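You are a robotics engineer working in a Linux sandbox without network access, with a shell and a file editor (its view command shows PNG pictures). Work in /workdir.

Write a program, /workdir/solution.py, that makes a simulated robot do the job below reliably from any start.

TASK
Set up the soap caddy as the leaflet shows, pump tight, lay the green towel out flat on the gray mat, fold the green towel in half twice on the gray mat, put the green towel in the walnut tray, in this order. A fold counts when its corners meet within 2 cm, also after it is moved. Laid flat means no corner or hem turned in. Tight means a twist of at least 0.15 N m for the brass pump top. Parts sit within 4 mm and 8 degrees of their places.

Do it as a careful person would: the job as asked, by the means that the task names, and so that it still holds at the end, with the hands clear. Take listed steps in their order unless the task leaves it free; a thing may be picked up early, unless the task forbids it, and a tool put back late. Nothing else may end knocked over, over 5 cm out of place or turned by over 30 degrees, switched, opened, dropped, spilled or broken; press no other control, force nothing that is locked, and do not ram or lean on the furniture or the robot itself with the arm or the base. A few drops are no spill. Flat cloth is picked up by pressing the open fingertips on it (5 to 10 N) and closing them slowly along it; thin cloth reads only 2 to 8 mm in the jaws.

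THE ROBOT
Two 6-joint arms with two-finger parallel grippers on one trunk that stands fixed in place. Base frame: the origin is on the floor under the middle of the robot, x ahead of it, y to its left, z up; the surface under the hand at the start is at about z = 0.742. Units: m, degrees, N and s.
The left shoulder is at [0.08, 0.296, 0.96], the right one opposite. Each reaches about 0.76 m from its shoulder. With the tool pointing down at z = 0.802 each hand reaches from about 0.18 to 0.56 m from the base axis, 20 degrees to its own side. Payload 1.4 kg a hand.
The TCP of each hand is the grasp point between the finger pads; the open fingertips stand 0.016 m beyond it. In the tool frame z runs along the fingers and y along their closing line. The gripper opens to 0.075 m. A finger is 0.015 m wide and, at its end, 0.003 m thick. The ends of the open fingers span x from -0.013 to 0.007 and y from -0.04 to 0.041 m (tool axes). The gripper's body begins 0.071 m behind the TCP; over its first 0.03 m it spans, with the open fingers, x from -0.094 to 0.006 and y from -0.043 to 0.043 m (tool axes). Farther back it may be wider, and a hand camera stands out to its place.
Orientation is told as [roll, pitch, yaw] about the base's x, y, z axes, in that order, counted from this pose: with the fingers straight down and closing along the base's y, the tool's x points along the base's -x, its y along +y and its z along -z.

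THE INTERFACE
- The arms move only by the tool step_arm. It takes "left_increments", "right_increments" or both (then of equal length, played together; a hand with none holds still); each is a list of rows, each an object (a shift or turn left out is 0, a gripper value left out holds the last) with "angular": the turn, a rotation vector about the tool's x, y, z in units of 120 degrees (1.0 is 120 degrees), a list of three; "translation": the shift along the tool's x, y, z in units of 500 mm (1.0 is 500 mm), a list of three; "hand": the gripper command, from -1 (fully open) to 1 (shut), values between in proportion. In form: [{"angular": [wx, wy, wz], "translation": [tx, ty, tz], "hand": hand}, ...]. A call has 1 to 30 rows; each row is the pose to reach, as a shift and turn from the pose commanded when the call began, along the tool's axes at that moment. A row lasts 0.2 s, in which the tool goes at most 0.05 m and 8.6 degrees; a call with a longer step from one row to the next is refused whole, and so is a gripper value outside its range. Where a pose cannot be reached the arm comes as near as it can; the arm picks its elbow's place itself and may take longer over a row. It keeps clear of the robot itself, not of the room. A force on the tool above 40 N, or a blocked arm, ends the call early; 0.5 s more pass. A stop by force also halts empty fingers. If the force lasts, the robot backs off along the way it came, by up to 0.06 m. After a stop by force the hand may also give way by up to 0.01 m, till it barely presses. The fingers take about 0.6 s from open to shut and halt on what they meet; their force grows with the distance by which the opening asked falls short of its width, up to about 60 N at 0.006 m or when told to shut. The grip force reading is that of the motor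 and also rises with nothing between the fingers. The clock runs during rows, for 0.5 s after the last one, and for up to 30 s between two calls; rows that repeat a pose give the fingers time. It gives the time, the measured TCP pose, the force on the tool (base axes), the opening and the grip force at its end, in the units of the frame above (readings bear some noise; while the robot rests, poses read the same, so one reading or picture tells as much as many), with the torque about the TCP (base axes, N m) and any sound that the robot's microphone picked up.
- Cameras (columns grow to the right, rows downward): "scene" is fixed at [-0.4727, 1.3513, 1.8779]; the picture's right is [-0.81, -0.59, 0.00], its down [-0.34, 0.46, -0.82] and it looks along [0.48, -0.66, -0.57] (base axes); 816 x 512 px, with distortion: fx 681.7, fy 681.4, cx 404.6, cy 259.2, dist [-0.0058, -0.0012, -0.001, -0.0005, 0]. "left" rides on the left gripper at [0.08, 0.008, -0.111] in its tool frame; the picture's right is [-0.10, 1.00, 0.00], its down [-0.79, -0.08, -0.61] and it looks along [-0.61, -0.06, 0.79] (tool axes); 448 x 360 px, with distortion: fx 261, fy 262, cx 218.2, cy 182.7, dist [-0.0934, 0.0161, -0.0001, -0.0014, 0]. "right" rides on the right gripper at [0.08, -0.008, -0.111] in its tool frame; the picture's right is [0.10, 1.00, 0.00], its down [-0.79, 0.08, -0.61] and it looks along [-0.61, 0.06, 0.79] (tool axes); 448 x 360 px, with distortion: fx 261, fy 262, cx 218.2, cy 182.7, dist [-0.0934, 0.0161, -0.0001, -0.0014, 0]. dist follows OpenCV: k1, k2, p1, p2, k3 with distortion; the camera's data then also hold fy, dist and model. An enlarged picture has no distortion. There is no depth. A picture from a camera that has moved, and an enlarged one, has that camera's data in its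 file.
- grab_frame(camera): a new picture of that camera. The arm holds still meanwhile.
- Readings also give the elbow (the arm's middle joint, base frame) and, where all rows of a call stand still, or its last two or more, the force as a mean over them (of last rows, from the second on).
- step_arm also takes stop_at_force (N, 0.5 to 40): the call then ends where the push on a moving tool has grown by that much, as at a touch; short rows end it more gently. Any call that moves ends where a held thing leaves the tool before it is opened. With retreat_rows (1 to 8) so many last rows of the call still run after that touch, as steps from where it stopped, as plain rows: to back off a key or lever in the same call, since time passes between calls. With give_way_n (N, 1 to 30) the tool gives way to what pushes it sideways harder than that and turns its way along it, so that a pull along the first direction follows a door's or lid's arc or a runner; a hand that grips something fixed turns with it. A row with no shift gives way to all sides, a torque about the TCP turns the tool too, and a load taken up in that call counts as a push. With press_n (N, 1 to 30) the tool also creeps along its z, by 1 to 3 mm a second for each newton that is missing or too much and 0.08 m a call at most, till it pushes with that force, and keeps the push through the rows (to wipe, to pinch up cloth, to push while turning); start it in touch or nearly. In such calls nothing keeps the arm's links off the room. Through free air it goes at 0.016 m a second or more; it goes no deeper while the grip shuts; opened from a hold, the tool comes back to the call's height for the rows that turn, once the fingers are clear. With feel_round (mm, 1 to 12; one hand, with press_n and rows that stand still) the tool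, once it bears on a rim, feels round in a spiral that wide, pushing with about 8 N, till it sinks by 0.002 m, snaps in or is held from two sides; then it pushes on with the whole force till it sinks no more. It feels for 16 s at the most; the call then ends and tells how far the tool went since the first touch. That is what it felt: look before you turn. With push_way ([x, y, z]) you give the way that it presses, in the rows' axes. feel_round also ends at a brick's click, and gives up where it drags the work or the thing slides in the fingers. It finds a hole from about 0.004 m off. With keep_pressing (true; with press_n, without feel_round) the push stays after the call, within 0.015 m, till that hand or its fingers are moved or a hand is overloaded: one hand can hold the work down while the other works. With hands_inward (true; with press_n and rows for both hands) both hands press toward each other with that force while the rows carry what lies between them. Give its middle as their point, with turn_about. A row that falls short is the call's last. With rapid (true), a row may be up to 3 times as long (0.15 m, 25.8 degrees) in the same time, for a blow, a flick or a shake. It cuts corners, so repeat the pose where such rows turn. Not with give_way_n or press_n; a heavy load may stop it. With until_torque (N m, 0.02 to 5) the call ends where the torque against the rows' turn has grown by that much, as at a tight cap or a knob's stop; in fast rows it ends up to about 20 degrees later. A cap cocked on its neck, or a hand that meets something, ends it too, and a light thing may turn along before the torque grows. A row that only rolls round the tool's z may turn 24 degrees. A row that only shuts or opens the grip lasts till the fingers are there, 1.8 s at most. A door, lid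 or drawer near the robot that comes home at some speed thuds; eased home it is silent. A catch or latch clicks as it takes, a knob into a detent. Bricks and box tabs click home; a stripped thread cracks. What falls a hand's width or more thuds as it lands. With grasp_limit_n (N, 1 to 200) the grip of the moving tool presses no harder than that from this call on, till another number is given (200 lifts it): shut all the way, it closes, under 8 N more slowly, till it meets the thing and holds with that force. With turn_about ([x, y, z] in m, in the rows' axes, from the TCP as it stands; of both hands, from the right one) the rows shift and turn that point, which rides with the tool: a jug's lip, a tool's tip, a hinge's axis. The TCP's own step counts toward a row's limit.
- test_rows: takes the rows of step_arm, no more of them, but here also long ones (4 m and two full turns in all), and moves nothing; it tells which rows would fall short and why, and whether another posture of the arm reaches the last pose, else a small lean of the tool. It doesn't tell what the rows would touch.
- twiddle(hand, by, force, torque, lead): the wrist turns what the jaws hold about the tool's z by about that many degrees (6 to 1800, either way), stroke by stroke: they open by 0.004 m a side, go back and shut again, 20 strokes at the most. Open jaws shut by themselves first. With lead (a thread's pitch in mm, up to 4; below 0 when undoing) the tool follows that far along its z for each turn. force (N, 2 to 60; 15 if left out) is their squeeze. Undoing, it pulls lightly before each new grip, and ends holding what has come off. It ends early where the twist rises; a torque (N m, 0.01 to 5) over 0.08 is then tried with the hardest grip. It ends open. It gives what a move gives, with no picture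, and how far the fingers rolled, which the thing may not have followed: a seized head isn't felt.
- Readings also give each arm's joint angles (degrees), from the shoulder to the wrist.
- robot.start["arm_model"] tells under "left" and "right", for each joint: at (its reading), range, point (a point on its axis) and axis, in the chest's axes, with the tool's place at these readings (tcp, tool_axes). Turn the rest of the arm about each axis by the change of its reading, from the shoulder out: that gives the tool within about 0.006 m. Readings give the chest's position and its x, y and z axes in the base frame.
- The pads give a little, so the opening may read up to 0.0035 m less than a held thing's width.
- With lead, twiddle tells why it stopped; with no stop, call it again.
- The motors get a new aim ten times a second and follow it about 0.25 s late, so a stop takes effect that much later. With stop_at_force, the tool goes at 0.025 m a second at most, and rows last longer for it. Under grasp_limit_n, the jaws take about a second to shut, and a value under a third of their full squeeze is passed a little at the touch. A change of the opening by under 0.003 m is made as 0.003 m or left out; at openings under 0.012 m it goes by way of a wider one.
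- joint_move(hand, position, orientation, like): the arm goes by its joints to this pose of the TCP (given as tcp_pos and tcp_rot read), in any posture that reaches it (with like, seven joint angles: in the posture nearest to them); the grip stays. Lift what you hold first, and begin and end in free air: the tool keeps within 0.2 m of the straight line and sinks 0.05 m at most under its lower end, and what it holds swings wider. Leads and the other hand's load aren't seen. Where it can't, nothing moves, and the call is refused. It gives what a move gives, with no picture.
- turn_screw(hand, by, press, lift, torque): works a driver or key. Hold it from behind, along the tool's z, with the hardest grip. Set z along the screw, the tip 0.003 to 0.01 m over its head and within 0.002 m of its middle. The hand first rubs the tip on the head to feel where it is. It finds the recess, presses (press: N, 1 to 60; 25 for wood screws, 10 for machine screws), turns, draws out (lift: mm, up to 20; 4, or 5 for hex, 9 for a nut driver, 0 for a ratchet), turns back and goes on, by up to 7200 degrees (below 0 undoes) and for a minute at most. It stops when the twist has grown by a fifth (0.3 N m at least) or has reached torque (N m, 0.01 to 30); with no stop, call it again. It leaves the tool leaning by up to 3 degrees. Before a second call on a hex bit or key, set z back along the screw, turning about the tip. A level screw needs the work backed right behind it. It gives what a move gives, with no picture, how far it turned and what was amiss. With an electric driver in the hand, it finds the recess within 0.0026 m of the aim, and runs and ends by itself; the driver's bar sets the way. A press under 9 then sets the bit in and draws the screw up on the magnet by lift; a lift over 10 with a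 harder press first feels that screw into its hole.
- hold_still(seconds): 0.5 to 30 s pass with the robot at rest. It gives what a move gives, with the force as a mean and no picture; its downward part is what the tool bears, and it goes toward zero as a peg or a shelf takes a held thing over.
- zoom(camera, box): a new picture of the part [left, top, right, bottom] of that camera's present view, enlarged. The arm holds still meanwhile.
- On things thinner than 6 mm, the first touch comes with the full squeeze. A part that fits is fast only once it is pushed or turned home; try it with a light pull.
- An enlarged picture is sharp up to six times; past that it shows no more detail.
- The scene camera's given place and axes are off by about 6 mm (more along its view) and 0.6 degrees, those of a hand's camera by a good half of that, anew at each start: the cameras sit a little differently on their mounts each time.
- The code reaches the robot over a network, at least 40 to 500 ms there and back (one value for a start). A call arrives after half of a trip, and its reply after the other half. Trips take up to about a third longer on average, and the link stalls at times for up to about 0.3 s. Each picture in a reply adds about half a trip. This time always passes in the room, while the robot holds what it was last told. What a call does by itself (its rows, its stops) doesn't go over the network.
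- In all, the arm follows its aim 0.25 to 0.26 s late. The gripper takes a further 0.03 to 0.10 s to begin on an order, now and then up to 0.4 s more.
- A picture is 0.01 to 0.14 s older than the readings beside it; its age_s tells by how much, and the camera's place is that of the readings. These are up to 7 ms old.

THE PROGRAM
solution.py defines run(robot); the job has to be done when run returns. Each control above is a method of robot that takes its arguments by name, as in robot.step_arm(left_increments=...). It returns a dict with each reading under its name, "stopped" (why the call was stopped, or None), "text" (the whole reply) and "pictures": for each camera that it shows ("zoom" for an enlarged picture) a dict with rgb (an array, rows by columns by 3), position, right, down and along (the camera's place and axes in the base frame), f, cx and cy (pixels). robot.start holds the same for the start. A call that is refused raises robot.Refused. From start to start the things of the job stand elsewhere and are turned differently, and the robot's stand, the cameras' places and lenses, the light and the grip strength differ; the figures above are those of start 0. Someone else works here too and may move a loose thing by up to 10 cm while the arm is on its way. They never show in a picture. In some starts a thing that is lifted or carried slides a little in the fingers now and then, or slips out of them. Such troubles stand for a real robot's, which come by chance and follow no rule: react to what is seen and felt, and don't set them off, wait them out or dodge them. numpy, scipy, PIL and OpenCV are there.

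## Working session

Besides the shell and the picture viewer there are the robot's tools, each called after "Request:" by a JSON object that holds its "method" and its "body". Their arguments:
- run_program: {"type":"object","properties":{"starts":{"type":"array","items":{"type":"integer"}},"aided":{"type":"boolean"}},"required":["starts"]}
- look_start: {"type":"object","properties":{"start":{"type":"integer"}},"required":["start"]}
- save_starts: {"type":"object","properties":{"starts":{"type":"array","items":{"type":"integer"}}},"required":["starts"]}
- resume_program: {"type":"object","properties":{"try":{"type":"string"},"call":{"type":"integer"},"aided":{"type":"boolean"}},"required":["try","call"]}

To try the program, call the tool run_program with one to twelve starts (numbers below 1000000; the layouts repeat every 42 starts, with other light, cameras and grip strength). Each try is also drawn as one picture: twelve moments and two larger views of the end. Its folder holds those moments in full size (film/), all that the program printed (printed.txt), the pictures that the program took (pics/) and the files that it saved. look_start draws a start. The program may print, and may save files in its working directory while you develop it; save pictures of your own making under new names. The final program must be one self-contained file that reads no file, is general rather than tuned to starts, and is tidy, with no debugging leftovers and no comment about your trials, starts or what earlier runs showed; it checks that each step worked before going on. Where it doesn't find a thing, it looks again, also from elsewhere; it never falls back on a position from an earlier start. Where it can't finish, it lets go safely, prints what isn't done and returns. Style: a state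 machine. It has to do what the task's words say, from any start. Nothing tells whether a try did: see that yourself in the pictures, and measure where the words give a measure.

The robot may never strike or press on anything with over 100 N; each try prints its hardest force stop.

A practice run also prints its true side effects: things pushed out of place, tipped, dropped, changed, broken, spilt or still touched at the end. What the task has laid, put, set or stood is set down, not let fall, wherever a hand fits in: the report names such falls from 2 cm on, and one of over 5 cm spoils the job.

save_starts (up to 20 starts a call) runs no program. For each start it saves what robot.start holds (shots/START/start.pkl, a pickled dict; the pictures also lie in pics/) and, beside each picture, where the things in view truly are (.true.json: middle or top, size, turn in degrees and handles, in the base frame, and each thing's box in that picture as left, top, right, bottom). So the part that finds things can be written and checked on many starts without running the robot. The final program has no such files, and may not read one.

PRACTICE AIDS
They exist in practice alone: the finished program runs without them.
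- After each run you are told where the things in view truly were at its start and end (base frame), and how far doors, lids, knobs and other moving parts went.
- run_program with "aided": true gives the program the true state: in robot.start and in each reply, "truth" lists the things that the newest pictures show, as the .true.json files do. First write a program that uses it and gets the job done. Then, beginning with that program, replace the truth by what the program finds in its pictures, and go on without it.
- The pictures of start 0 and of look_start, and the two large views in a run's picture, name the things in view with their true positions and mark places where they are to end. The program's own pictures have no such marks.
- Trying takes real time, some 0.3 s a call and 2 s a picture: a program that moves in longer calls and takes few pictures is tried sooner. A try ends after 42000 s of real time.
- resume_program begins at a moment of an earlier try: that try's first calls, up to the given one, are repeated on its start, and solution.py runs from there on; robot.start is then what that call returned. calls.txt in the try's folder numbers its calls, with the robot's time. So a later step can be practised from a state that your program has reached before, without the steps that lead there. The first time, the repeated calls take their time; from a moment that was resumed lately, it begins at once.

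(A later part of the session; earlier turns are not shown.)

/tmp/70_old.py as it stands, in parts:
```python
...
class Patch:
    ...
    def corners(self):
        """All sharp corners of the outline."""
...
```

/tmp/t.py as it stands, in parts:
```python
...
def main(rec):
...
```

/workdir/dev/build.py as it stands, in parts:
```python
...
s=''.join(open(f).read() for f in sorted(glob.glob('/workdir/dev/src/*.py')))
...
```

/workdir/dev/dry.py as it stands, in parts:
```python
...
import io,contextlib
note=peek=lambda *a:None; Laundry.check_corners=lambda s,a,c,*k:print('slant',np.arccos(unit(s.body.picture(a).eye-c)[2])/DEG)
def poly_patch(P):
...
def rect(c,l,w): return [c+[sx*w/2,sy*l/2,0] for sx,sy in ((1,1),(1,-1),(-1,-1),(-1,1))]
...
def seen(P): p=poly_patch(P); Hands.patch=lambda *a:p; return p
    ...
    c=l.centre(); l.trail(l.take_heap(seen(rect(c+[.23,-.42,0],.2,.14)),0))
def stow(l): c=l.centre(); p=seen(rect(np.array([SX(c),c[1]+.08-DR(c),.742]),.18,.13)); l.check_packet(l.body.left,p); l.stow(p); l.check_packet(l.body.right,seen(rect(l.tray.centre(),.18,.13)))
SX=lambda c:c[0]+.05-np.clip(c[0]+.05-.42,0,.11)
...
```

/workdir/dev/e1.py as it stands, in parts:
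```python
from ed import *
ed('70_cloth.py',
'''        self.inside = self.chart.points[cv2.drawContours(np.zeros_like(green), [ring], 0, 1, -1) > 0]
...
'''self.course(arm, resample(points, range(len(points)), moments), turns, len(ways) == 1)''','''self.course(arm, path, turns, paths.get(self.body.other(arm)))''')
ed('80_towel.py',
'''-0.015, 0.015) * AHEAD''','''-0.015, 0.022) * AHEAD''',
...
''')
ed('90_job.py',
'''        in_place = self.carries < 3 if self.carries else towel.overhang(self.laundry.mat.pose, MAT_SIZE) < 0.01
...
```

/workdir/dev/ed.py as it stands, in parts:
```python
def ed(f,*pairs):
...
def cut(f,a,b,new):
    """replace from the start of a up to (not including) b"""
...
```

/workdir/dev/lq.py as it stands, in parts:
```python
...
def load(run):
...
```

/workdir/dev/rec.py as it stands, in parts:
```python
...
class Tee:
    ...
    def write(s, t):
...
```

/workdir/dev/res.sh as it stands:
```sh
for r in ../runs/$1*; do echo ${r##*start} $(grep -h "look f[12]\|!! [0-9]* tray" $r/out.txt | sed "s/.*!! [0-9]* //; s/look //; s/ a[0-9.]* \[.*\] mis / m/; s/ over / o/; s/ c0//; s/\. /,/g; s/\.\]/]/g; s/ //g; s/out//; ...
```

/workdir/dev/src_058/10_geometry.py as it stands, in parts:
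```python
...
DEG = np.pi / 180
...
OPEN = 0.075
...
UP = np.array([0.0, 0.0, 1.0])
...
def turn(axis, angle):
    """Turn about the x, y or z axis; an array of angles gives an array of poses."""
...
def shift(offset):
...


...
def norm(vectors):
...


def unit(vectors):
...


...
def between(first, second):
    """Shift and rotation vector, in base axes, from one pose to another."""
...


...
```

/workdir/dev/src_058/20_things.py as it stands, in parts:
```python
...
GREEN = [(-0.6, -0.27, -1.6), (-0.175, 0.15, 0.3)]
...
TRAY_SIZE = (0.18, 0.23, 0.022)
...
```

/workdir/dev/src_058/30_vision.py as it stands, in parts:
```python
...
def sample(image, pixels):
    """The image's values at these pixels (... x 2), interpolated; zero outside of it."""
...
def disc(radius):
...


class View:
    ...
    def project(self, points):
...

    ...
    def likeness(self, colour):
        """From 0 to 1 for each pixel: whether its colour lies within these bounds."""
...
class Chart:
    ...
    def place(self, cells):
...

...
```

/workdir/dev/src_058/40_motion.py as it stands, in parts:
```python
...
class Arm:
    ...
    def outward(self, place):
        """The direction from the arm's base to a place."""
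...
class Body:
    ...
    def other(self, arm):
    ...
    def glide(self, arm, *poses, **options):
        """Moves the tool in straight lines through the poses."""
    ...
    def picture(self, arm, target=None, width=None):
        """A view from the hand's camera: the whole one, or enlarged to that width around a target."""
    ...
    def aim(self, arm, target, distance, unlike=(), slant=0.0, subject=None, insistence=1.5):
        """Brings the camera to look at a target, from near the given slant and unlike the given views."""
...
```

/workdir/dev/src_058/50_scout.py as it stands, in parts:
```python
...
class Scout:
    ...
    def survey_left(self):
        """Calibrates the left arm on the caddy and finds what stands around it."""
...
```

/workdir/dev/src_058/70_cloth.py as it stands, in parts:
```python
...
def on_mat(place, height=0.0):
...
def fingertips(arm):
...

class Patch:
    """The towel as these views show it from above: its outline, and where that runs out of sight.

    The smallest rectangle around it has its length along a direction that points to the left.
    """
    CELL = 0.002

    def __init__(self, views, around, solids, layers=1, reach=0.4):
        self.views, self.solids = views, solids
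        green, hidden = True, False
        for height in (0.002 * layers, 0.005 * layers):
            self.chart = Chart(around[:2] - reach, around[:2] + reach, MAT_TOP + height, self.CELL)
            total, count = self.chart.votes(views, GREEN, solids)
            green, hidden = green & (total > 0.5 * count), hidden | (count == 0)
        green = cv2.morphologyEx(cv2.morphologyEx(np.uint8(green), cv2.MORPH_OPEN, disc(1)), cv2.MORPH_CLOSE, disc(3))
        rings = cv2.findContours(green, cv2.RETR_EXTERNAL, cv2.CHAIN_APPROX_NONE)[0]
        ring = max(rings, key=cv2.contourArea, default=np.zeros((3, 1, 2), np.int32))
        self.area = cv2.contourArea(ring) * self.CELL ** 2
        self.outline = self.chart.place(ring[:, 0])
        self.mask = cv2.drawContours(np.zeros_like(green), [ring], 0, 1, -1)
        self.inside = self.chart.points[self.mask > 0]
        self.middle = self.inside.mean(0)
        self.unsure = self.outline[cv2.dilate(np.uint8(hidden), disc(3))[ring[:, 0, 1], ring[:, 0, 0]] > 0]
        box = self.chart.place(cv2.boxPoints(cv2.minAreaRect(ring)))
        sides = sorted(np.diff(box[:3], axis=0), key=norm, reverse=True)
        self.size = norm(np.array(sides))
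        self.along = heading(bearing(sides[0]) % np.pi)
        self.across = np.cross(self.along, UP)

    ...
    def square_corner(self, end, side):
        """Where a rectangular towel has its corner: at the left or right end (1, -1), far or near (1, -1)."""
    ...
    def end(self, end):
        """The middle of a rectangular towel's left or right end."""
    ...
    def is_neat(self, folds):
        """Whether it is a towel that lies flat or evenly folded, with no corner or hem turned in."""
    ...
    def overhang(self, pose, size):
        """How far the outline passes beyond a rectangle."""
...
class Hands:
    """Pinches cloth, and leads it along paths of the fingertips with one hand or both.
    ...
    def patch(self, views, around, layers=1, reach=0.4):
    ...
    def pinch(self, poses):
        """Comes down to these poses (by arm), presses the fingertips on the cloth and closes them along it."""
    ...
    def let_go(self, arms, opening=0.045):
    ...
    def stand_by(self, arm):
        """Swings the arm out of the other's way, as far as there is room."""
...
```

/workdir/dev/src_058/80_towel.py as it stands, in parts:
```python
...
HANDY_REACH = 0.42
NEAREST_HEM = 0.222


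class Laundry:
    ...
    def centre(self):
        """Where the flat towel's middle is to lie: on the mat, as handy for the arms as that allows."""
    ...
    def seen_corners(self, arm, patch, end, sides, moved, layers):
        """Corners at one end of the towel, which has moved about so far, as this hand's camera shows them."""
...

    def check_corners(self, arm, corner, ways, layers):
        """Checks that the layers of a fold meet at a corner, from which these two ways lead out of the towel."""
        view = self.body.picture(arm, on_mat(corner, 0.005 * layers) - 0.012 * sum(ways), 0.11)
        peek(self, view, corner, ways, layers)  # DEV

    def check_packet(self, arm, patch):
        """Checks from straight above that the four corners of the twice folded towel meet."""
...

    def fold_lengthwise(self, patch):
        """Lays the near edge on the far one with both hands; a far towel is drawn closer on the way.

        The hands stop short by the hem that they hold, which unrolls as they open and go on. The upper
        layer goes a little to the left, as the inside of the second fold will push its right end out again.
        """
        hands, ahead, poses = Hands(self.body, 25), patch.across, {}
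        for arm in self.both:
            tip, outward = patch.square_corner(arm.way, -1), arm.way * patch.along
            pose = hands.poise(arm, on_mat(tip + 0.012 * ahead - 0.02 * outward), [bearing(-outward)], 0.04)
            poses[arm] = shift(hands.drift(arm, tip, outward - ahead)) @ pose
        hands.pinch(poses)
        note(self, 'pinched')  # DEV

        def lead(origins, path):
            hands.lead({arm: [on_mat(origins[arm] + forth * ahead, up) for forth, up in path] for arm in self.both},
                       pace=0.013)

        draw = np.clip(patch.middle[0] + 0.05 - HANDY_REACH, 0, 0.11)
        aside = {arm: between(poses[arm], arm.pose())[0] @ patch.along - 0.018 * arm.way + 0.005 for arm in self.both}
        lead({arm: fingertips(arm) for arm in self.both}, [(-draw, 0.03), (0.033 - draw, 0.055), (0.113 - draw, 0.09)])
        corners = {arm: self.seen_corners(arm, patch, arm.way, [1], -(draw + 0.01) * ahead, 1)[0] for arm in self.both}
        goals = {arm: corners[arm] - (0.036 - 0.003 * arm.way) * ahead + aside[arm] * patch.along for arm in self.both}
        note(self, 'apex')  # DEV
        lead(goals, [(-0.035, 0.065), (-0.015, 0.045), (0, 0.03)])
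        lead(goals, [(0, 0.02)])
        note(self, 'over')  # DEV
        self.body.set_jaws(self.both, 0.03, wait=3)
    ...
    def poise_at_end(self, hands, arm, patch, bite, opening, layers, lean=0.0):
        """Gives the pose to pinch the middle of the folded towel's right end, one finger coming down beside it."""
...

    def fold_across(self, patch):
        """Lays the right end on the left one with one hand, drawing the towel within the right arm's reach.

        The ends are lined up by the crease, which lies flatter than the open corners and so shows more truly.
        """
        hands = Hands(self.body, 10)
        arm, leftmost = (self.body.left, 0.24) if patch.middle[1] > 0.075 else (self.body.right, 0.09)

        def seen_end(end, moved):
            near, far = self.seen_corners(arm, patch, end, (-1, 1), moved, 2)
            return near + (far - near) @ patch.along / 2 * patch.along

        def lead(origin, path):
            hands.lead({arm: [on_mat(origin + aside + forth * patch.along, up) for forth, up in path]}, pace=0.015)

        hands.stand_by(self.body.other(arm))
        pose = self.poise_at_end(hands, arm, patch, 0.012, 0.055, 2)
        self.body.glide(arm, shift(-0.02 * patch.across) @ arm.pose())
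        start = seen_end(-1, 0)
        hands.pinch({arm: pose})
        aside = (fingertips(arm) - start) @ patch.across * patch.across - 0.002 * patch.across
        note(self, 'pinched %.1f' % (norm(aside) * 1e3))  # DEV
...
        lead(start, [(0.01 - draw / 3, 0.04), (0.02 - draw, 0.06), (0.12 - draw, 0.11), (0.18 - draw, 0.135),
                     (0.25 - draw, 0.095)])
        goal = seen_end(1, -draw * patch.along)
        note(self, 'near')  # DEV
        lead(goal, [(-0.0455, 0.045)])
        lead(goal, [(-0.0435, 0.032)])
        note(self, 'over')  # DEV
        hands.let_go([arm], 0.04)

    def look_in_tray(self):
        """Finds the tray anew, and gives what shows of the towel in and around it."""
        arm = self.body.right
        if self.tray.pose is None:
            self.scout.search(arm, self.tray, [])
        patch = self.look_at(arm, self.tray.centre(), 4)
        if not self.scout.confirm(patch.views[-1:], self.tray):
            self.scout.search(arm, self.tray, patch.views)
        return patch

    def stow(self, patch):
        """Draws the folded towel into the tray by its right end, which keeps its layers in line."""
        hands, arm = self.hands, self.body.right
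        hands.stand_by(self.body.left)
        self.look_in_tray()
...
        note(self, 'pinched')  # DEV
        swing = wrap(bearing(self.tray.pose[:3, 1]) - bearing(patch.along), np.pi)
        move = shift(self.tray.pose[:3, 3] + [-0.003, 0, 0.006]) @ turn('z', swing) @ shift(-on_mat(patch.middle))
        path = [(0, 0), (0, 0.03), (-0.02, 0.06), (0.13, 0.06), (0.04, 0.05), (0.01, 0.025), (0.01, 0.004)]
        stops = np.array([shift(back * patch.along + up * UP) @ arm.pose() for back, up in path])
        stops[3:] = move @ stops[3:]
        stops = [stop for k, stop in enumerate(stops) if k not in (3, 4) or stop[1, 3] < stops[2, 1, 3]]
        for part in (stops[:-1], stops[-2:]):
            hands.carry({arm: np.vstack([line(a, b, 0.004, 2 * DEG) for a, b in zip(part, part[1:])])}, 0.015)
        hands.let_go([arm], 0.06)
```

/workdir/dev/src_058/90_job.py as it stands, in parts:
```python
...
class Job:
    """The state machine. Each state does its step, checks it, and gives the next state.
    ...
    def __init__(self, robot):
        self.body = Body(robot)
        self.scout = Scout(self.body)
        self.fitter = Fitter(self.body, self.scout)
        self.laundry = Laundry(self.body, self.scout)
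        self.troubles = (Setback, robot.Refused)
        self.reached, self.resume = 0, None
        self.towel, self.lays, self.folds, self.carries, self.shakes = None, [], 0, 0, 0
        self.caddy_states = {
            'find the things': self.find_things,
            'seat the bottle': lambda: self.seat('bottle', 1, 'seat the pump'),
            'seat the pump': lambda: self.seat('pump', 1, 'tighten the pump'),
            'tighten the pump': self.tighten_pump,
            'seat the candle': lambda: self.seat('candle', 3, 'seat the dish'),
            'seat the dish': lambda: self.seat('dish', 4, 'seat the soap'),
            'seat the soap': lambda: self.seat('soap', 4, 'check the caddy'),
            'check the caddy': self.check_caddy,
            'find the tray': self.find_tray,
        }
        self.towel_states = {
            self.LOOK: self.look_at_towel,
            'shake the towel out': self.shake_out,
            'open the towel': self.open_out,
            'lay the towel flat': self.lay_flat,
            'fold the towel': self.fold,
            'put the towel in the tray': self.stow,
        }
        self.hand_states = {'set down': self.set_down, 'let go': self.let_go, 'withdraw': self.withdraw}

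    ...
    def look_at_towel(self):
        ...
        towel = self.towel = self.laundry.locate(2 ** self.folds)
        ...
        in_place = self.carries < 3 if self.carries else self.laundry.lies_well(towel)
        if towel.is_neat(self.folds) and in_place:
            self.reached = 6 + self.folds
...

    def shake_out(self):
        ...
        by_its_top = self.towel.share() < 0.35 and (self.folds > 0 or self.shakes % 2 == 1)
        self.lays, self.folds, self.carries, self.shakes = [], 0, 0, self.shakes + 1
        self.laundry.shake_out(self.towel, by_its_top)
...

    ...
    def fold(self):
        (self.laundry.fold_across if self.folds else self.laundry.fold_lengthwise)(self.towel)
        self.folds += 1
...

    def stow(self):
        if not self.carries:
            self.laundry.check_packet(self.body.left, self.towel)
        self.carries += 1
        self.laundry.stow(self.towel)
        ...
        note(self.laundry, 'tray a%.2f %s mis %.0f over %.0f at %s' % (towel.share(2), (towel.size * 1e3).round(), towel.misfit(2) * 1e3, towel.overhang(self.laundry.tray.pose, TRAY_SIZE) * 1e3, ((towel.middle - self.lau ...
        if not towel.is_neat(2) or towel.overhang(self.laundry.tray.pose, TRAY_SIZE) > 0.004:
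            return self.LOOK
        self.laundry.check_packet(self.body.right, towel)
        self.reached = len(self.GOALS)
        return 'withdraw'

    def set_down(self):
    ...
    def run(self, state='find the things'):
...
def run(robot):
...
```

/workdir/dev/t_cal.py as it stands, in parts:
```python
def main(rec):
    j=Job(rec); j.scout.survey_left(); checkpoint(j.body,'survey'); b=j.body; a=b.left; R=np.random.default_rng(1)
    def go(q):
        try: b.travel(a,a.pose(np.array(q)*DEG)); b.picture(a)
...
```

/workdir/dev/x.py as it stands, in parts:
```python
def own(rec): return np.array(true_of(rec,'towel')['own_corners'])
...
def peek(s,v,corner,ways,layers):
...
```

```bash
cd /workdir/dev; export OMP_NUM_THREADS=1; python - <<'E'
from ed import *
cut('80_towel.py','    def check_corners(self','    def fold_lengthwise(','''    def corners_meet(self, arm, corner, ways, layers):
        """Whether the layers of a fold meet at the place of a corner, from which these two ways lead outward."""
        view = self.body.picture(arm, on_mat(corner, 0.005 * layers) - 0.012 * sum(ways), 0.11)
        outer, upper = layer_corners(view, on_mat(corner, 0.005 * layers), ways)
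        peek(self, view, corner, ways, layers, outer, upper)  # DEV
        return max(norm(outer), norm(outer - upper)) < CORNER_GAP

    def packet_holds(self, arm, patch, corner):
        """Whether the four corners of the twice folded towel meet, as seen from straight above."""
        self.hands.stand_by(self.body.other(arm))
        self.body.aim(arm, on_mat(corner, 0.02), 0.21, insistence=15)
        return self.corners_meet(arm, corner, (patch.along, patch.across), 4)

''')
ed('80_towel.py',"NEAREST_HEM = 0.222\n","NEAREST_HEM = 0.222\nCORNER_GAP = 0.0205\n",
"""        for arm in self.both:
            self.check_corners(arm, corners[arm], (arm.way * patch.along, ahead), 2)
""","""        return all(self.corners_meet(arm, corners[arm], (arm.way * patch.along, ahead), 2) for arm in self.both)
""","with both hands; a far towel is drawn closer on the way.","with both hands, drawing the towel closer; tells whether it meets.",
"0.018 * arm.way + 0.005","0.018 * arm.way + 0.007")
cut('80_towel.py','    def fold_across(self','    def look_in_tray(','''    def fold_across(self, patch):
        """Lays the right end on the left one, drawing the towel toward the right arm; tells whether it meets.

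        The ends are lined up by the crease, which lies flatter than the open corners and so shows more truly.
        """
        hands = Hands(self.body, 10)
        arm, leftmost = (self.body.left, 0.235) if patch.middle[1] > 0.075 else (self.body.right, 0.09)

        def lead(near, far, path):
            origin = near + (far - near) @ patch.along / 2 * patch.along + from_crease * patch.across
            hands.lead({arm: [on_mat(origin + forth * patch.along, up) for forth, up in path]}, pace=0.015)

        hands.stand_by(self.body.other(arm))
        pose = self.poise_at_end(hands, arm, patch, 0.012, 0.055, 2)
        self.body.glide(arm, shift(-0.02 * patch.across) @ arm.pose())
        near, far = self.seen_corners(arm, patch, -1, (-1, 1), 0, 2)
        hands.pinch({arm: pose})
        from_crease = (fingertips(arm) - near) @ patch.across - 0.002
        note(self, 'pinched %.1f' % (from_crease * 1e3))  # DEV
        draw = np.clip(patch.end(1)[1] - leftmost, 0, 0.13)
        lead(near, far, [(0.01 - draw / 3, 0.04), (0.02 - draw, 0.06), (0.12 - draw, 0.11), (0.18 - draw, 0.135),
                         (0.25 - draw, 0.095)])
        near, far = self.seen_corners(arm, patch, 1, (-1, 1), -draw * patch.along, 2)
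        note(self, 'near')  # DEV
        lead(near, far, [(-0.043, 0.045)])
        lead(near, far, [(-0.041, 0.032)])
        note(self, 'over')  # DEV
        hands.let_go([arm], 0.04)
        return self.packet_holds(self.body.left, patch, far)

''')
ed('80_towel.py',"""        hands.pinch({arm: self.poise_at_end(hands, arm, patch, 0.025, OPEN, 4, 14 * DEG)})
""","""        pose = self.poise_at_end(hands, arm, patch, 0.025, OPEN, 4, 14 * DEG)
        hands.pinch({arm: pose})
""","""        move = shift(self.tray.pose[:3, 3] + [-0.003, 0, 0.006]) @ turn('z', swing) @ shift(-on_mat(patch.middle))
""","""        middle = on_mat(patch.middle + between(pose, arm.pose())[0] - 0.015 * patch.along)
        move = shift(self.tray.pose[:3, 3] + 0.006 * UP) @ turn('z', swing) @ shift(-middle)
""","by its right end, which keeps","by its closed end, which keeps")
ed('70_cloth.py','''class Patch:
''','''def largest_ring(mask):
    rings = cv2.findContours(mask, cv2.RETR_EXTERNAL, cv2.CHAIN_APPROX_NONE)[0]
    return max(rings, key=cv2.contourArea, default=np.zeros((3, 1, 2), np.int32))


def layer_corners(view, place, ways):
    """Where folded cloth has its outermost corner and that of its top layer, along two ways from a place.

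    The top layer is the largest stretch of cloth that no edge crosses.
    """
    steps = np.arange(-0.06, 0.03, 0.0005)
    pixels = view.project(place + steps[:, None] * ways[0] + steps[:, None, None] * ways[1])
    green = sample(view.likeness(GREEN), pixels) > 0.5
    down, right = np.gradient(np.log(sample(view.rgb.mean(-1), pixels) + 4))
    slope = np.hypot(cv2.GaussianBlur(down, (0, 0), 3, sigmaY=0.6), cv2.GaussianBlur(right, (0, 0), 0.6, sigmaY=3))
    plain = green & (slope < 3.5 * np.median(np.append(slope[green], 0)))
    rings = [largest_ring(cv2.morphologyEx(np.uint8(mask), cv2.MORPH_OPEN, disc(6)))[:, 0] for mask in (green, plain)]
    return [steps[ring[ring.sum(1).argmax()]] for ring in rings]


class Patch:
''',"""        rings = cv2.findContours(green, cv2.RETR_EXTERNAL, cv2.CHAIN_APPROX_NONE)[0]
        ring = max(rings, key=cv2.contourArea, default=np.zeros((3, 1, 2), np.int32))
""","""        ring = largest_ring(green)
""")
ed('90_job.py',"""        if not self.carries:
            self.laundry.check_packet(self.body.left, self.towel)
""","","""        if not towel.is_neat(2) or towel.overhang(self.laundry.tray.pose, TRAY_SIZE) > 0.004:
            return self.LOOK
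        self.laundry.check_packet(self.body.right, towel)
""","""        if not towel.is_neat(2) or towel.overhang(self.laundry.tray.pose, TRAY_SIZE) > 0.004:
            return self.LOOK
        self.is_askew = not self.laundry.packet_holds(self.body.right, towel, towel.square_corner(1, 1))
        if self.is_askew:
            return self.LOOK
""","        (self.laundry.fold_across if self.folds else self.laundry.fold_lengthwise)(self.towel)","        self.is_askew = not (self.laundry.fold_across if self.folds else self.laundry.fold_lengthwise)(self.towel)",
"if towel.is_neat(self.folds) and in_place:","if towel.is_neat(self.folds) and in_place and not self.is_askew:",
"        self.towel, self.lays, self.folds, self.carries, self.shakes = None, [], 0, 0, 0\n","        self.towel, self.is_askew, self.lays = None, False, []\n        self.folds = self.carries = self.shakes = 0\n",
"        self.lays, self.folds, self.carries, self.shakes = [], 0, 0, self.shakes + 1","        self.is_askew, self.lays, self.folds, self.carries, self.shakes = False, [], 0, 0, self.shakes + 1")
ed('/workdir/dev/x.py',"layers):\n    r=unit(v.eye-corner); note(s,'peek%d sl %.0f'%(layers,np.arccos(r[2])/DEG))","layers,outer,upper):\n    print('!!',v.n,'peek %s/%.0f'%((outer*1e3).round(),norm(outer-upper)*1e3))")
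ed('/workdir/dev/res.sh','[0-9]* tray','[0-9]* tray\\|peek','s/look //;','s/look //; s/peek/p/;')
ed('/workdir/dev/dry.py',"Laundry.check_corners","Laundry.corners_meet","l.check_packet(l.body.left,p); l.stow(p); l.check_packet(l.body.right,seen(rect(l.tray.centre(),.18,.13)))","l.stow(p); l.packet_holds(l.body.right,p,l.tray.centre()+[.065,.09,0])")
open('t_twice.py','w').write('''def main(rec):
    j=Job(rec); j.scout.survey_left(); j.run('find the tray'); j.is_askew=True; j.run(j.LOOK)
''')
E
python build.py lib; python dry.py fold1 fold2 stow | grep -v poise; cat > g8.py <<'E'
from pk import *
P=pickle.load(open('/tmp/P.pkl','rb'))
for L in (2,4): print([(round(norm(o)*1e3),round((norm(o-u)-cdist(p.own[:,:2],p.own[:,:2]).max())*1e3)) for p in P if p.layers==L for o,u in [layer_corners(p.v,on_mat(p.corner,.005*L),(p.on,p.ac))]])
E
python g8.py; sh mk.sh t_twice.py
```

```text
[(4, -3), (0, 5), (7, -2), (7, 10), (2, 2), (2, 5), (6, 2), (2, 3), (17, -2), (4, 8), (7, -4), (3, 7), (6, -3), (2, 5), (7, -2), (7, 5), (7, 0), (7, -1), (6, 0), (5, 9), (7, -1), (6, 4), (4, -3), (2, 5), (4, 0), (1, 4)]
[(7, 0), (2, 1), (12, -1), (4, 2), (4, 1), (2, 1), (9, 2), (5, 1), (13, 3), (9, 4), (6, -19), (2, -1), (18, 1), (13, 0), (10, 1), (0, 2), (9, 1), (4, 2), (11, 0), (3, 0), (4, 1), (2, 1), (8, -1), (4, 1)]
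```

```bash
cd /workdir/dev; export OMP_NUM_THREADS=1; python - <<'E'
from ed import *
cut('80_towel.py','    def corners_meet(self','    def fold_lengthwise(','''    def corners_meet(self, arm, patch, end, corner, layers):
        """Whether the layers meet at the place of the far corner at one end, as seen from straight above."""
        place, ways = on_mat(corner, 0.005 * layers), (end * patch.along, patch.across)
        self.body.aim(arm, place, 0.21, insistence=15)
        view = self.body.picture(arm, place - 0.012 * sum(ways), 0.11)
        outer, upper = layer_corners(view, place, ways)
        peek(self, view, corner, ways, layers, outer, upper)  # DEV
        return max(norm(outer), norm(outer - upper)) < CORNER_GAP

''')
ed('80_towel.py',"self.corners_meet(arm, corners[arm], (arm.way * patch.along, ahead), 2)","self.corners_meet(arm, patch, arm.way, corners[arm], 2)",
"        return self.packet_holds(self.body.left, patch, far)","        hands.stand_by(self.body.right)\n        return self.corners_meet(self.body.left, patch, 1, far, 4)")
ed('90_job.py',"packet_holds(self.body.right, towel, towel.square_corner(1, 1))","corners_meet(self.body.right, towel, 1, towel.square_corner(1, 1), 4)")
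ed('/workdir/dev/dry.py',"Laundry.corners_meet=lambda s,a,c,*k:print('slant',np.arccos(unit(s.body.picture(a).eye-c)[2])/DEG)","layer_corners=lambda v,c,w:print('slant',round(np.arccos(unit(v.eye-c)[2])/DEG)) or np.zeros((2,2))","l.packet_holds(l.body.right,p,l.tray.centre()+[.065,.09,0])","l.corners_meet(l.body.right,p,1,l.tray.centre()+[.065,.09,0],4)")
E
python build.py lib; python dry.py fold1 fold2 stow > /tmp/o; grep -v poise /tmp/o; grep -o "slant [0-9]*" /tmp/o | sort | uniq -c; sh mk.sh t_twice.py
```

```text
      1 slant 13
     33 slant 3
      2 slant 7
```

Request:
{"method": "run_program", "body": {"starts": [129,109,123,91,89,106,96,97], "aided": true}}

```text
start 129: the program ran to its end; ended at 1783 s after 847 calls; force stops 0; side effects: none; picture: runs/059_start129/film.png
truly, at the start (base frame, m): square soap bottle middle [0.317, 0.604, 0.785], turned -43.0 degrees; votive candle middle [0.236, 0.513, 0.765], turned -90.0 degrees; soap dish middle [0.413, 0.559, 0.749], turned -70.0 degrees; guest soap middle [0.205, 0.641, 0.751], turned 151.0 degrees; brass pump top middle [0.533, 0.527, 0.784], turned -17.0 degrees; green towel middle [0.538, -0.296, 0.76], its own corners [[0.531, -0.191, 0.743], [0.48, -0.298, 0.743], [0.46, -0.419, 0.774], [0.618, -0.216, 0.745]], 38% lying open; gray mat top [0.355, 0.105, 0.742], turned -90.0 degrees; walnut tray top [0.301, -0.278, 0.746], turned -105.0 degrees; marble soap caddy middle [0.35, 0.41, 0.751], turned -90.0 degrees; walnut tray middle [0.301, -0.278, 0.751], turned -105.0 degrees; pump stand middle [0.524, 0.53, 0.76], turned -107.0 degrees; soap caddy leaflet middle [0.664, 0.21, 0.873], turned -77.0 degrees
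truly, at the end (base frame, m): square soap bottle middle [0.317, 0.604, 0.785], turned -43.0 degrees; votive candle middle [0.236, 0.513, 0.765], turned -90.0 degrees; soap dish middle [0.413, 0.559, 0.749], turned -70.0 degrees; guest soap middle [0.205, 0.641, 0.751], turned 151.0 degrees; brass pump top middle [0.533, 0.527, 0.784], turned -17.0 degrees; green towel middle [0.345, 0.282, 0.77], its own corners [[0.352, 0.348, 0.77], [0.3, 0.361, 0.775], [0.284, 0.375, 0.765], [0.386, 0.338, 0.748]], 20% lying open; gray mat top [0.355, 0.105, 0.742], turned -90.0 degrees; walnut tray top [0.301, -0.279, 0.746], turned -105.0 degrees; walnut tray middle [0.301, -0.279, 0.751], turned -105.0 degrees; marble soap caddy middle [0.35, 0.41, 0.751], turned -90.0 degrees; soap caddy leaflet middle [0.664, 0.21, 0.873], turned -77.0 degrees; pump stand middle [0.524, 0.53, 0.76], turned -107.0 degrees
All done
Not done: towel flat on the mat, first fold, second fold, towel in the tray

start 109: the program ran to its end; ended at 1697 s after 906 calls; force stops 0; side effects: none; picture: runs/059_start109/film.png
truly, at the start (base frame, m): square soap bottle middle [0.273, 0.539, 0.785], turned 72.0 degrees; votive candle middle [0.259, 0.463, 0.765], turned -108.0 degrees; soap dish middle [0.359, 0.638, 0.749], turned 141.0 degrees; guest soap middle [0.243, 0.357, 0.751], turned 1.0 degrees; brass pump top middle [0.539, 0.515, 0.755], turned -65.0 degrees; green towel middle [0.55, -0.257, 0.761], its own corners [[0.522, -0.164, 0.743], [0.488, -0.275, 0.743], [0.529, -0.305, 0.786], [0.589, -0.159, 0.743]], 35% lying open; walnut tray top [0.339, -0.244, 0.746], turned -85.0 degrees; pump stand middle [0.449, 0.533, 0.76], turned -90.0 degrees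; walnut tray middle [0.339, -0.244, 0.751], turned -85.0 degrees; marble soap caddy middle [0.4, 0.41, 0.751], turned -90.0 degrees
truly, at the end (base frame, m): square soap bottle middle [0.273, 0.539, 0.785], turned 72.0 degrees; votive candle middle [0.259, 0.463, 0.765], turned -108.0 degrees; soap dish middle [0.359, 0.638, 0.749], turned 141.0 degrees; guest soap middle [0.243, 0.357, 0.751], turned 1.0 degrees; brass pump top middle [0.539, 0.515, 0.755], turned -65.0 degrees; green towel middle [0.429, 0.099, 0.752], its own corners [[0.335, -0.085, 0.751], [0.302, 0.258, 0.757], [0.54, 0.273, 0.745], [0.533, -0.031, 0.745]], 86% lying open; gray mat top [0.405, 0.105, 0.742], turned -90.0 degrees; walnut tray top [0.297, -0.004, 0.748], turned -31.0 degrees; marble soap caddy middle [0.4, 0.41, 0.751], turned -90.0 degrees; pump stand middle [0.449, 0.533, 0.76], turned -90.0 degrees; walnut tray middle [0.297, -0.004, 0.753], turned -31.0 degrees
All done
Not done: towel flat on the mat, first fold, second fold, towel in the tray

start 123: the program ran to its end; ended at 1577 s after 1041 calls; force stops 0; side effects: guest towel is still touched; picture: runs/059_start123/film.png
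truly, at the start (base frame, m): square soap bottle middle [0.229, 0.662, 0.785], turned -5.0 degrees; votive candle middle [0.221, 0.473, 0.765], turned -93.0 degrees; soap dish middle [0.242, 0.585, 0.749], turned -12.0 degrees; guest soap middle [0.21, 0.4, 0.751], turned 13.0 degrees; brass pump top middle [0.505, 0.511, 0.759], turned -128.0 degrees; green towel middle [0.548, -0.214, 0.759], its own corners [[0.513, -0.127, 0.743], [0.497, -0.239, 0.743], [0.525, -0.322, 0.765], [0.603, -0.108, 0.743]], 34% lying open; gray mat top [0.355, 0.155, 0.742], turned -90.0 degrees; walnut tray top [0.32, -0.202, 0.746], turned -85.0 degrees; marble soap caddy middle [0.35, 0.46, 0.751], turned -90.0 degrees; walnut tray middle [0.32, -0.202, 0.751], turned -85.0 degrees; pump stand middle [0.491, 0.474, 0.76], turned -113.0 degrees
truly, at the end (base frame, m): square soap bottle middle [0.229, 0.662, 0.785], turned -5.0 degrees; votive candle middle [0.221, 0.473, 0.765], turned -93.0 degrees; soap dish middle [0.242, 0.585, 0.749], turned -12.0 degrees; guest soap middle [0.21, 0.4, 0.751], turned 13.0 degrees; brass pump top middle [0.505, 0.511, 0.759], turned -128.0 degrees; green towel middle [0.318, -0.286, 0.967], its own corners [[0.356, -0.247, 0.957], [0.353, -0.277, 0.903], [0.353, -0.259, 0.914], [0.356, -0.252, 0.929]], 10% lying open; gray mat top [0.355, 0.155, 0.742], turned -90.0 degrees; walnut tray middle [0.353, -0.177, 0.752], turned -67.0 degrees; marble soap caddy middle [0.35, 0.46, 0.751], turned -90.0 degrees; pump stand middle [0.491, 0.474, 0.76], turned -113.0 degrees; soap caddy leaflet middle [0.699, 0.286, 0.873], turned -95.0 degrees
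All done
Not done: towel flat on the mat, first fold, second fold, towel in the tray

start 91: the program ran to its end; ended at 1801 s after 874 calls; force stops 0; side effects: none; picture: runs/059_start91/film.png
truly, at the start (base frame, m): square soap bottle middle [0.35, 0.591, 0.785], turned 141.0 degrees; votive candle middle [0.368, 0.501, 0.765], turned 34.0 degrees; soap dish middle [0.609, 0.463, 0.749], turned -26.0 degrees; guest soap middle [0.278, 0.317, 0.751], turned 11.0 degrees; brass pump top middle [0.532, 0.561, 0.755], turned 84.0 degrees; green towel middle [0.551, -0.354, 0.759], its own corners [[0.558, -0.259, 0.743], [0.459, -0.334, 0.77], [0.477, -0.442, 0.745], [0.64, -0.27, 0.743]], 38% lying open; gray mat top [0.405, 0.055, 0.742], turned -90.0 degrees; walnut tray top [0.375, -0.311, 0.746], turned -90.0 degrees; walnut tray middle [0.375, -0.311, 0.751], turned -90.0 degrees; pump stand middle [0.449, 0.483, 0.76], turned -90.0 degrees; marble soap caddy middle [0.4, 0.36, 0.751], turned -90.0 degrees
truly, at the end (base frame, m): square soap bottle middle [0.35, 0.591, 0.785], turned 141.0 degrees; votive candle middle [0.368, 0.501, 0.765], turned 34.0 degrees; soap dish middle [0.609, 0.463, 0.749], turned -26.0 degrees; guest soap middle [0.285, 0.319, 0.751], turned 10.0 degrees; brass pump top middle [0.532, 0.561, 0.755], turned 84.0 degrees; green towel middle [0.403, 0.072, 0.753], its own corners [[0.36, 0.243, 0.745], [0.265, -0.087, 0.751], [0.506, -0.109, 0.746], [0.545, 0.221, 0.747]], 87% lying open; gray mat top [0.405, 0.055, 0.742], turned -90.0 degrees; walnut tray top [0.336, -0.033, 0.748], turned -133.0 degrees; marble soap caddy middle [0.4, 0.36, 0.751], turned -90.0 degrees; pump stand middle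 [0.449, 0.483, 0.76], turned -90.0 degrees; walnut tray middle [0.336, -0.033, 0.753], turned -133.0 degrees; soap caddy leaflet middle [0.72, 0.178, 0.873], turned -91.0 degrees
All done
Not done: towel flat on the mat, first fold, second fold, towel in the tray

start 89: the program ran to its end; ended at 1453 s after 752 calls; force stops 1, the hardest at 40 N; side effects: none; picture: runs/059_start89/film.png
truly, at the start (base frame, m): square soap bottle middle [0.437, 0.489, 0.785], turned 96.0 degrees; votive candle middle [0.353, 0.336, 0.765], turned -108.0 degrees; soap dish middle [0.349, 0.428, 0.749], turned 1.0 degrees; guest soap middle [0.365, 0.246, 0.751], turned 7.0 degrees; brass pump top middle [0.701, 0.358, 0.755], turned -171.0 degrees; green towel middle [0.707, -0.348, 0.759], its own corners [[0.738, -0.268, 0.743], [0.652, -0.336, 0.743], [0.642, -0.389, 0.78], [0.781, -0.262, 0.743]], 32% lying open; gray mat top [0.505, 0.005, 0.742], turned -90.0 degrees; walnut tray top [0.417, -0.347, 0.746], turned -83.0 degrees; pump stand middle [0.549, 0.433, 0.76], turned -90.0 degrees; marble soap caddy middle [0.5, 0.31, 0.751], turned -90.0 degrees; walnut tray middle [0.417, -0.347, 0.751], turned -83.0 degrees
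truly, at the end (base frame, m): square soap bottle middle [0.437, 0.489, 0.785], turned 96.0 degrees; votive candle middle [0.353, 0.336, 0.765], turned -108.0 degrees; soap dish middle [0.349, 0.428, 0.749], turned 1.0 degrees; guest soap middle [0.365, 0.246, 0.751], turned 7.0 degrees; brass pump top middle [0.701, 0.358, 0.755], turned -171.0 degrees; green towel middle [0.499, 0.007, 0.749], its own corners [[0.621, 0.184, 0.745], [0.615, -0.169, 0.756], [0.372, -0.16, 0.745], [0.368, 0.173, 0.748]], 95% lying open; gray mat top [0.505, 0.005, 0.742], turned -90.0 degrees; walnut tray top [0.563, -0.188, 0.748], turned -51.0 degrees; marble soap caddy middle [0.5, 0.31, 0.751], turned -90.0 degrees; pump stand middle [0.549, 0.433, 0.76], turned -90.0 degrees; walnut tray middle [0.563, -0.188, 0.753], turned -51.0 degrees
All done
Not done: towel flat on the mat, first fold, second fold, towel in the tray

start 106: the program ran to its end; ended at 1124 s after 637 calls; force stops 0; side effects: none; picture: runs/059_start106/film.png
truly, at the start (base frame, m): square soap bottle middle [0.431, 0.474, 0.785], turned 154.0 degrees; votive candle middle [0.531, 0.501, 0.765], turned -5.0 degrees; soap dish middle [0.327, 0.409, 0.749], turned 138.0 degrees; guest soap middle [0.306, 0.226, 0.751], turned 25.0 degrees; brass pump top middle [0.552, 0.393, 0.755], turned -173.0 degrees; green towel middle [0.604, -0.465, 0.76], its own corners [[0.601, -0.357, 0.743], [0.552, -0.466, 0.743], [0.525, -0.601, 0.754], [0.682, -0.384, 0.743]], 38% lying open; gray mat top [0.455, -0.045, 0.742], turned -90.0 degrees; walnut tray top [0.384, -0.411, 0.746], turned -80.0 degrees; pump stand middle [0.516, 0.382, 0.76], turned -90.0 degrees; marble soap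 caddy middle [0.45, 0.26, 0.751], turned -90.0 degrees; walnut tray middle [0.384, -0.411, 0.751], turned -80.0 degrees
truly, at the end (base frame, m): square soap bottle middle [0.431, 0.474, 0.785], turned 154.0 degrees; votive candle middle [0.531, 0.501, 0.765], turned -5.0 degrees; soap dish middle [0.327, 0.409, 0.749], turned 138.0 degrees; guest soap middle [0.306, 0.226, 0.751], turned 25.0 degrees; brass pump top middle [0.552, 0.393, 0.755], turned -173.0 degrees; green towel middle [0.384, -0.4, 0.763], its own corners [[0.425, -0.314, 0.75], [0.425, -0.308, 0.774], [0.419, -0.294, 0.762], [0.425, -0.311, 0.756]], 26% lying open; gray mat top [0.455, -0.045, 0.742], turned -90.0 degrees; walnut tray top [0.384, -0.362, 0.747], turned -85.0 degrees; walnut tray middle [0.384, -0.362, 0.752], turned -85.0 degrees; marble soap caddy middle [0.45, 0.26, 0.751], turned -90.0 degrees; pump stand middle [0.516, 0.382, 0.76], turned -90.0 degrees
All done
All done

start 96: the program ran to its end; ended at 1782 s after 890 calls; force stops 0; side effects: towel tray on the floor; picture: runs/059_start96/film.png
truly, at the start (base frame, m): square soap bottle middle [0.434, 0.527, 0.785], turned -43.0 degrees; votive candle middle [0.262, 0.546, 0.765], turned 106.0 degrees; soap dish middle [0.311, 0.437, 0.749], turned 2.0 degrees; guest soap middle [0.282, 0.282, 0.751], turned 7.0 degrees; brass pump top middle [0.537, 0.399, 0.755], turned -71.0 degrees; green towel middle [0.565, -0.361, 0.759], its own corners [[0.542, -0.27, 0.743], [0.512, -0.379, 0.743], [0.535, -0.451, 0.761], [0.604, -0.257, 0.743]], 33% lying open; gray mat top [0.405, 0.005, 0.742], turned -90.0 degrees; walnut tray top [0.321, -0.353, 0.746], turned -96.0 degrees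; pump stand middle [0.449, 0.433, 0.76], turned -90.0 degrees; marble soap caddy middle [0.4, 0.31, 0.751], turned -90.0 degrees; walnut tray middle [0.321, -0.353, 0.751], turned -96.0 degrees
truly, at the end (base frame, m): square soap bottle middle [0.434, 0.527, 0.785], turned -43.0 degrees; votive candle middle [0.262, 0.546, 0.765], turned 106.0 degrees; soap dish middle [0.311, 0.437, 0.749], turned 2.0 degrees; guest soap middle [0.282, 0.282, 0.751], turned 7.0 degrees; brass pump top middle [0.537, 0.399, 0.755], turned -71.0 degrees; green towel middle [0.458, -0.02, 0.755], its own corners [[0.529, 0.048, 0.751], [0.537, 0.062, 0.76], [0.538, 0.044, 0.763], [0.526, 0.047, 0.745]], 27% lying open; gray mat top [0.405, 0.005, 0.742], turned -90.0 degrees; marble soap caddy middle [0.4, 0.31, 0.751], turned -90.0 degrees; pump stand middle [0.449, 0.433, 0.76], turned -90.0 degrees; soap caddy leaflet middle [0.687, 0.124, 0.873], turned -92.0 degrees
All done
Not done: towel in the tray

start 97: the program ran to its end; ended at 1962 s after 981 calls; force stops 0; side effects: none; picture: runs/059_start97/film.png
truly, at the start (base frame, m): square soap bottle middle [0.278, 0.509, 0.785], turned -14.0 degrees; votive candle middle [0.227, 0.325, 0.765], turned -94.0 degrees; soap dish middle [0.214, 0.417, 0.749], turned 7.0 degrees; guest soap middle [0.213, 0.266, 0.751], turned 0.0 degrees; brass pump top middle [0.482, 0.531, 0.755], turned 74.0 degrees; green towel middle [0.498, -0.399, 0.76], its own corners [[0.508, -0.303, 0.743], [0.444, -0.394, 0.743], [0.402, -0.517, 0.743], [0.599, -0.332, 0.745]], 38% lying open; gray mat top [0.355, 0.005, 0.742], turned -90.0 degrees; walnut tray top [0.279, -0.35, 0.746], turned -87.0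 degrees; marble soap caddy middle [0.35, 0.31, 0.751], turned -90.0 degrees; pump stand middle [0.399, 0.433, 0.76], turned -90.0 degrees; walnut tray middle [0.279, -0.35, 0.751], turned -87.0 degrees; soap caddy leaflet middle [0.644, 0.254, 0.873], turned -88.0 degrees
truly, at the end (base frame, m): square soap bottle middle [0.278, 0.509, 0.785], turned -14.0 degrees; votive candle middle [0.227, 0.325, 0.765], turned -94.0 degrees; soap dish middle [0.214, 0.417, 0.749], turned 7.0 degrees; guest soap middle [0.213, 0.266, 0.751], turned 0.0 degrees; brass pump top middle [0.482, 0.531, 0.755], turned 74.0 degrees; green towel middle [0.305, -0.313, 0.759], its own corners [[0.356, -0.222, 0.756], [0.353, -0.217, 0.763], [0.354, -0.229, 0.769], [0.357, -0.221, 0.751]], 25% lying open; gray mat top [0.355, 0.005, 0.742], turned -90.0 degrees; walnut tray top [0.303, -0.329, 0.747], turned -78.0 degrees; marble soap caddy middle [0.35, 0.31, 0.751], turned -90.0 degrees; walnut tray middle [0.303, -0.329, 0.752], turned -78.0 degrees; pump stand middle [0.399, 0.433, 0.76], turned -90.0 degrees; soap caddy leaflet middle [0.644, 0.254, 0.873], turned -88.0 degrees
All done
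All done
```

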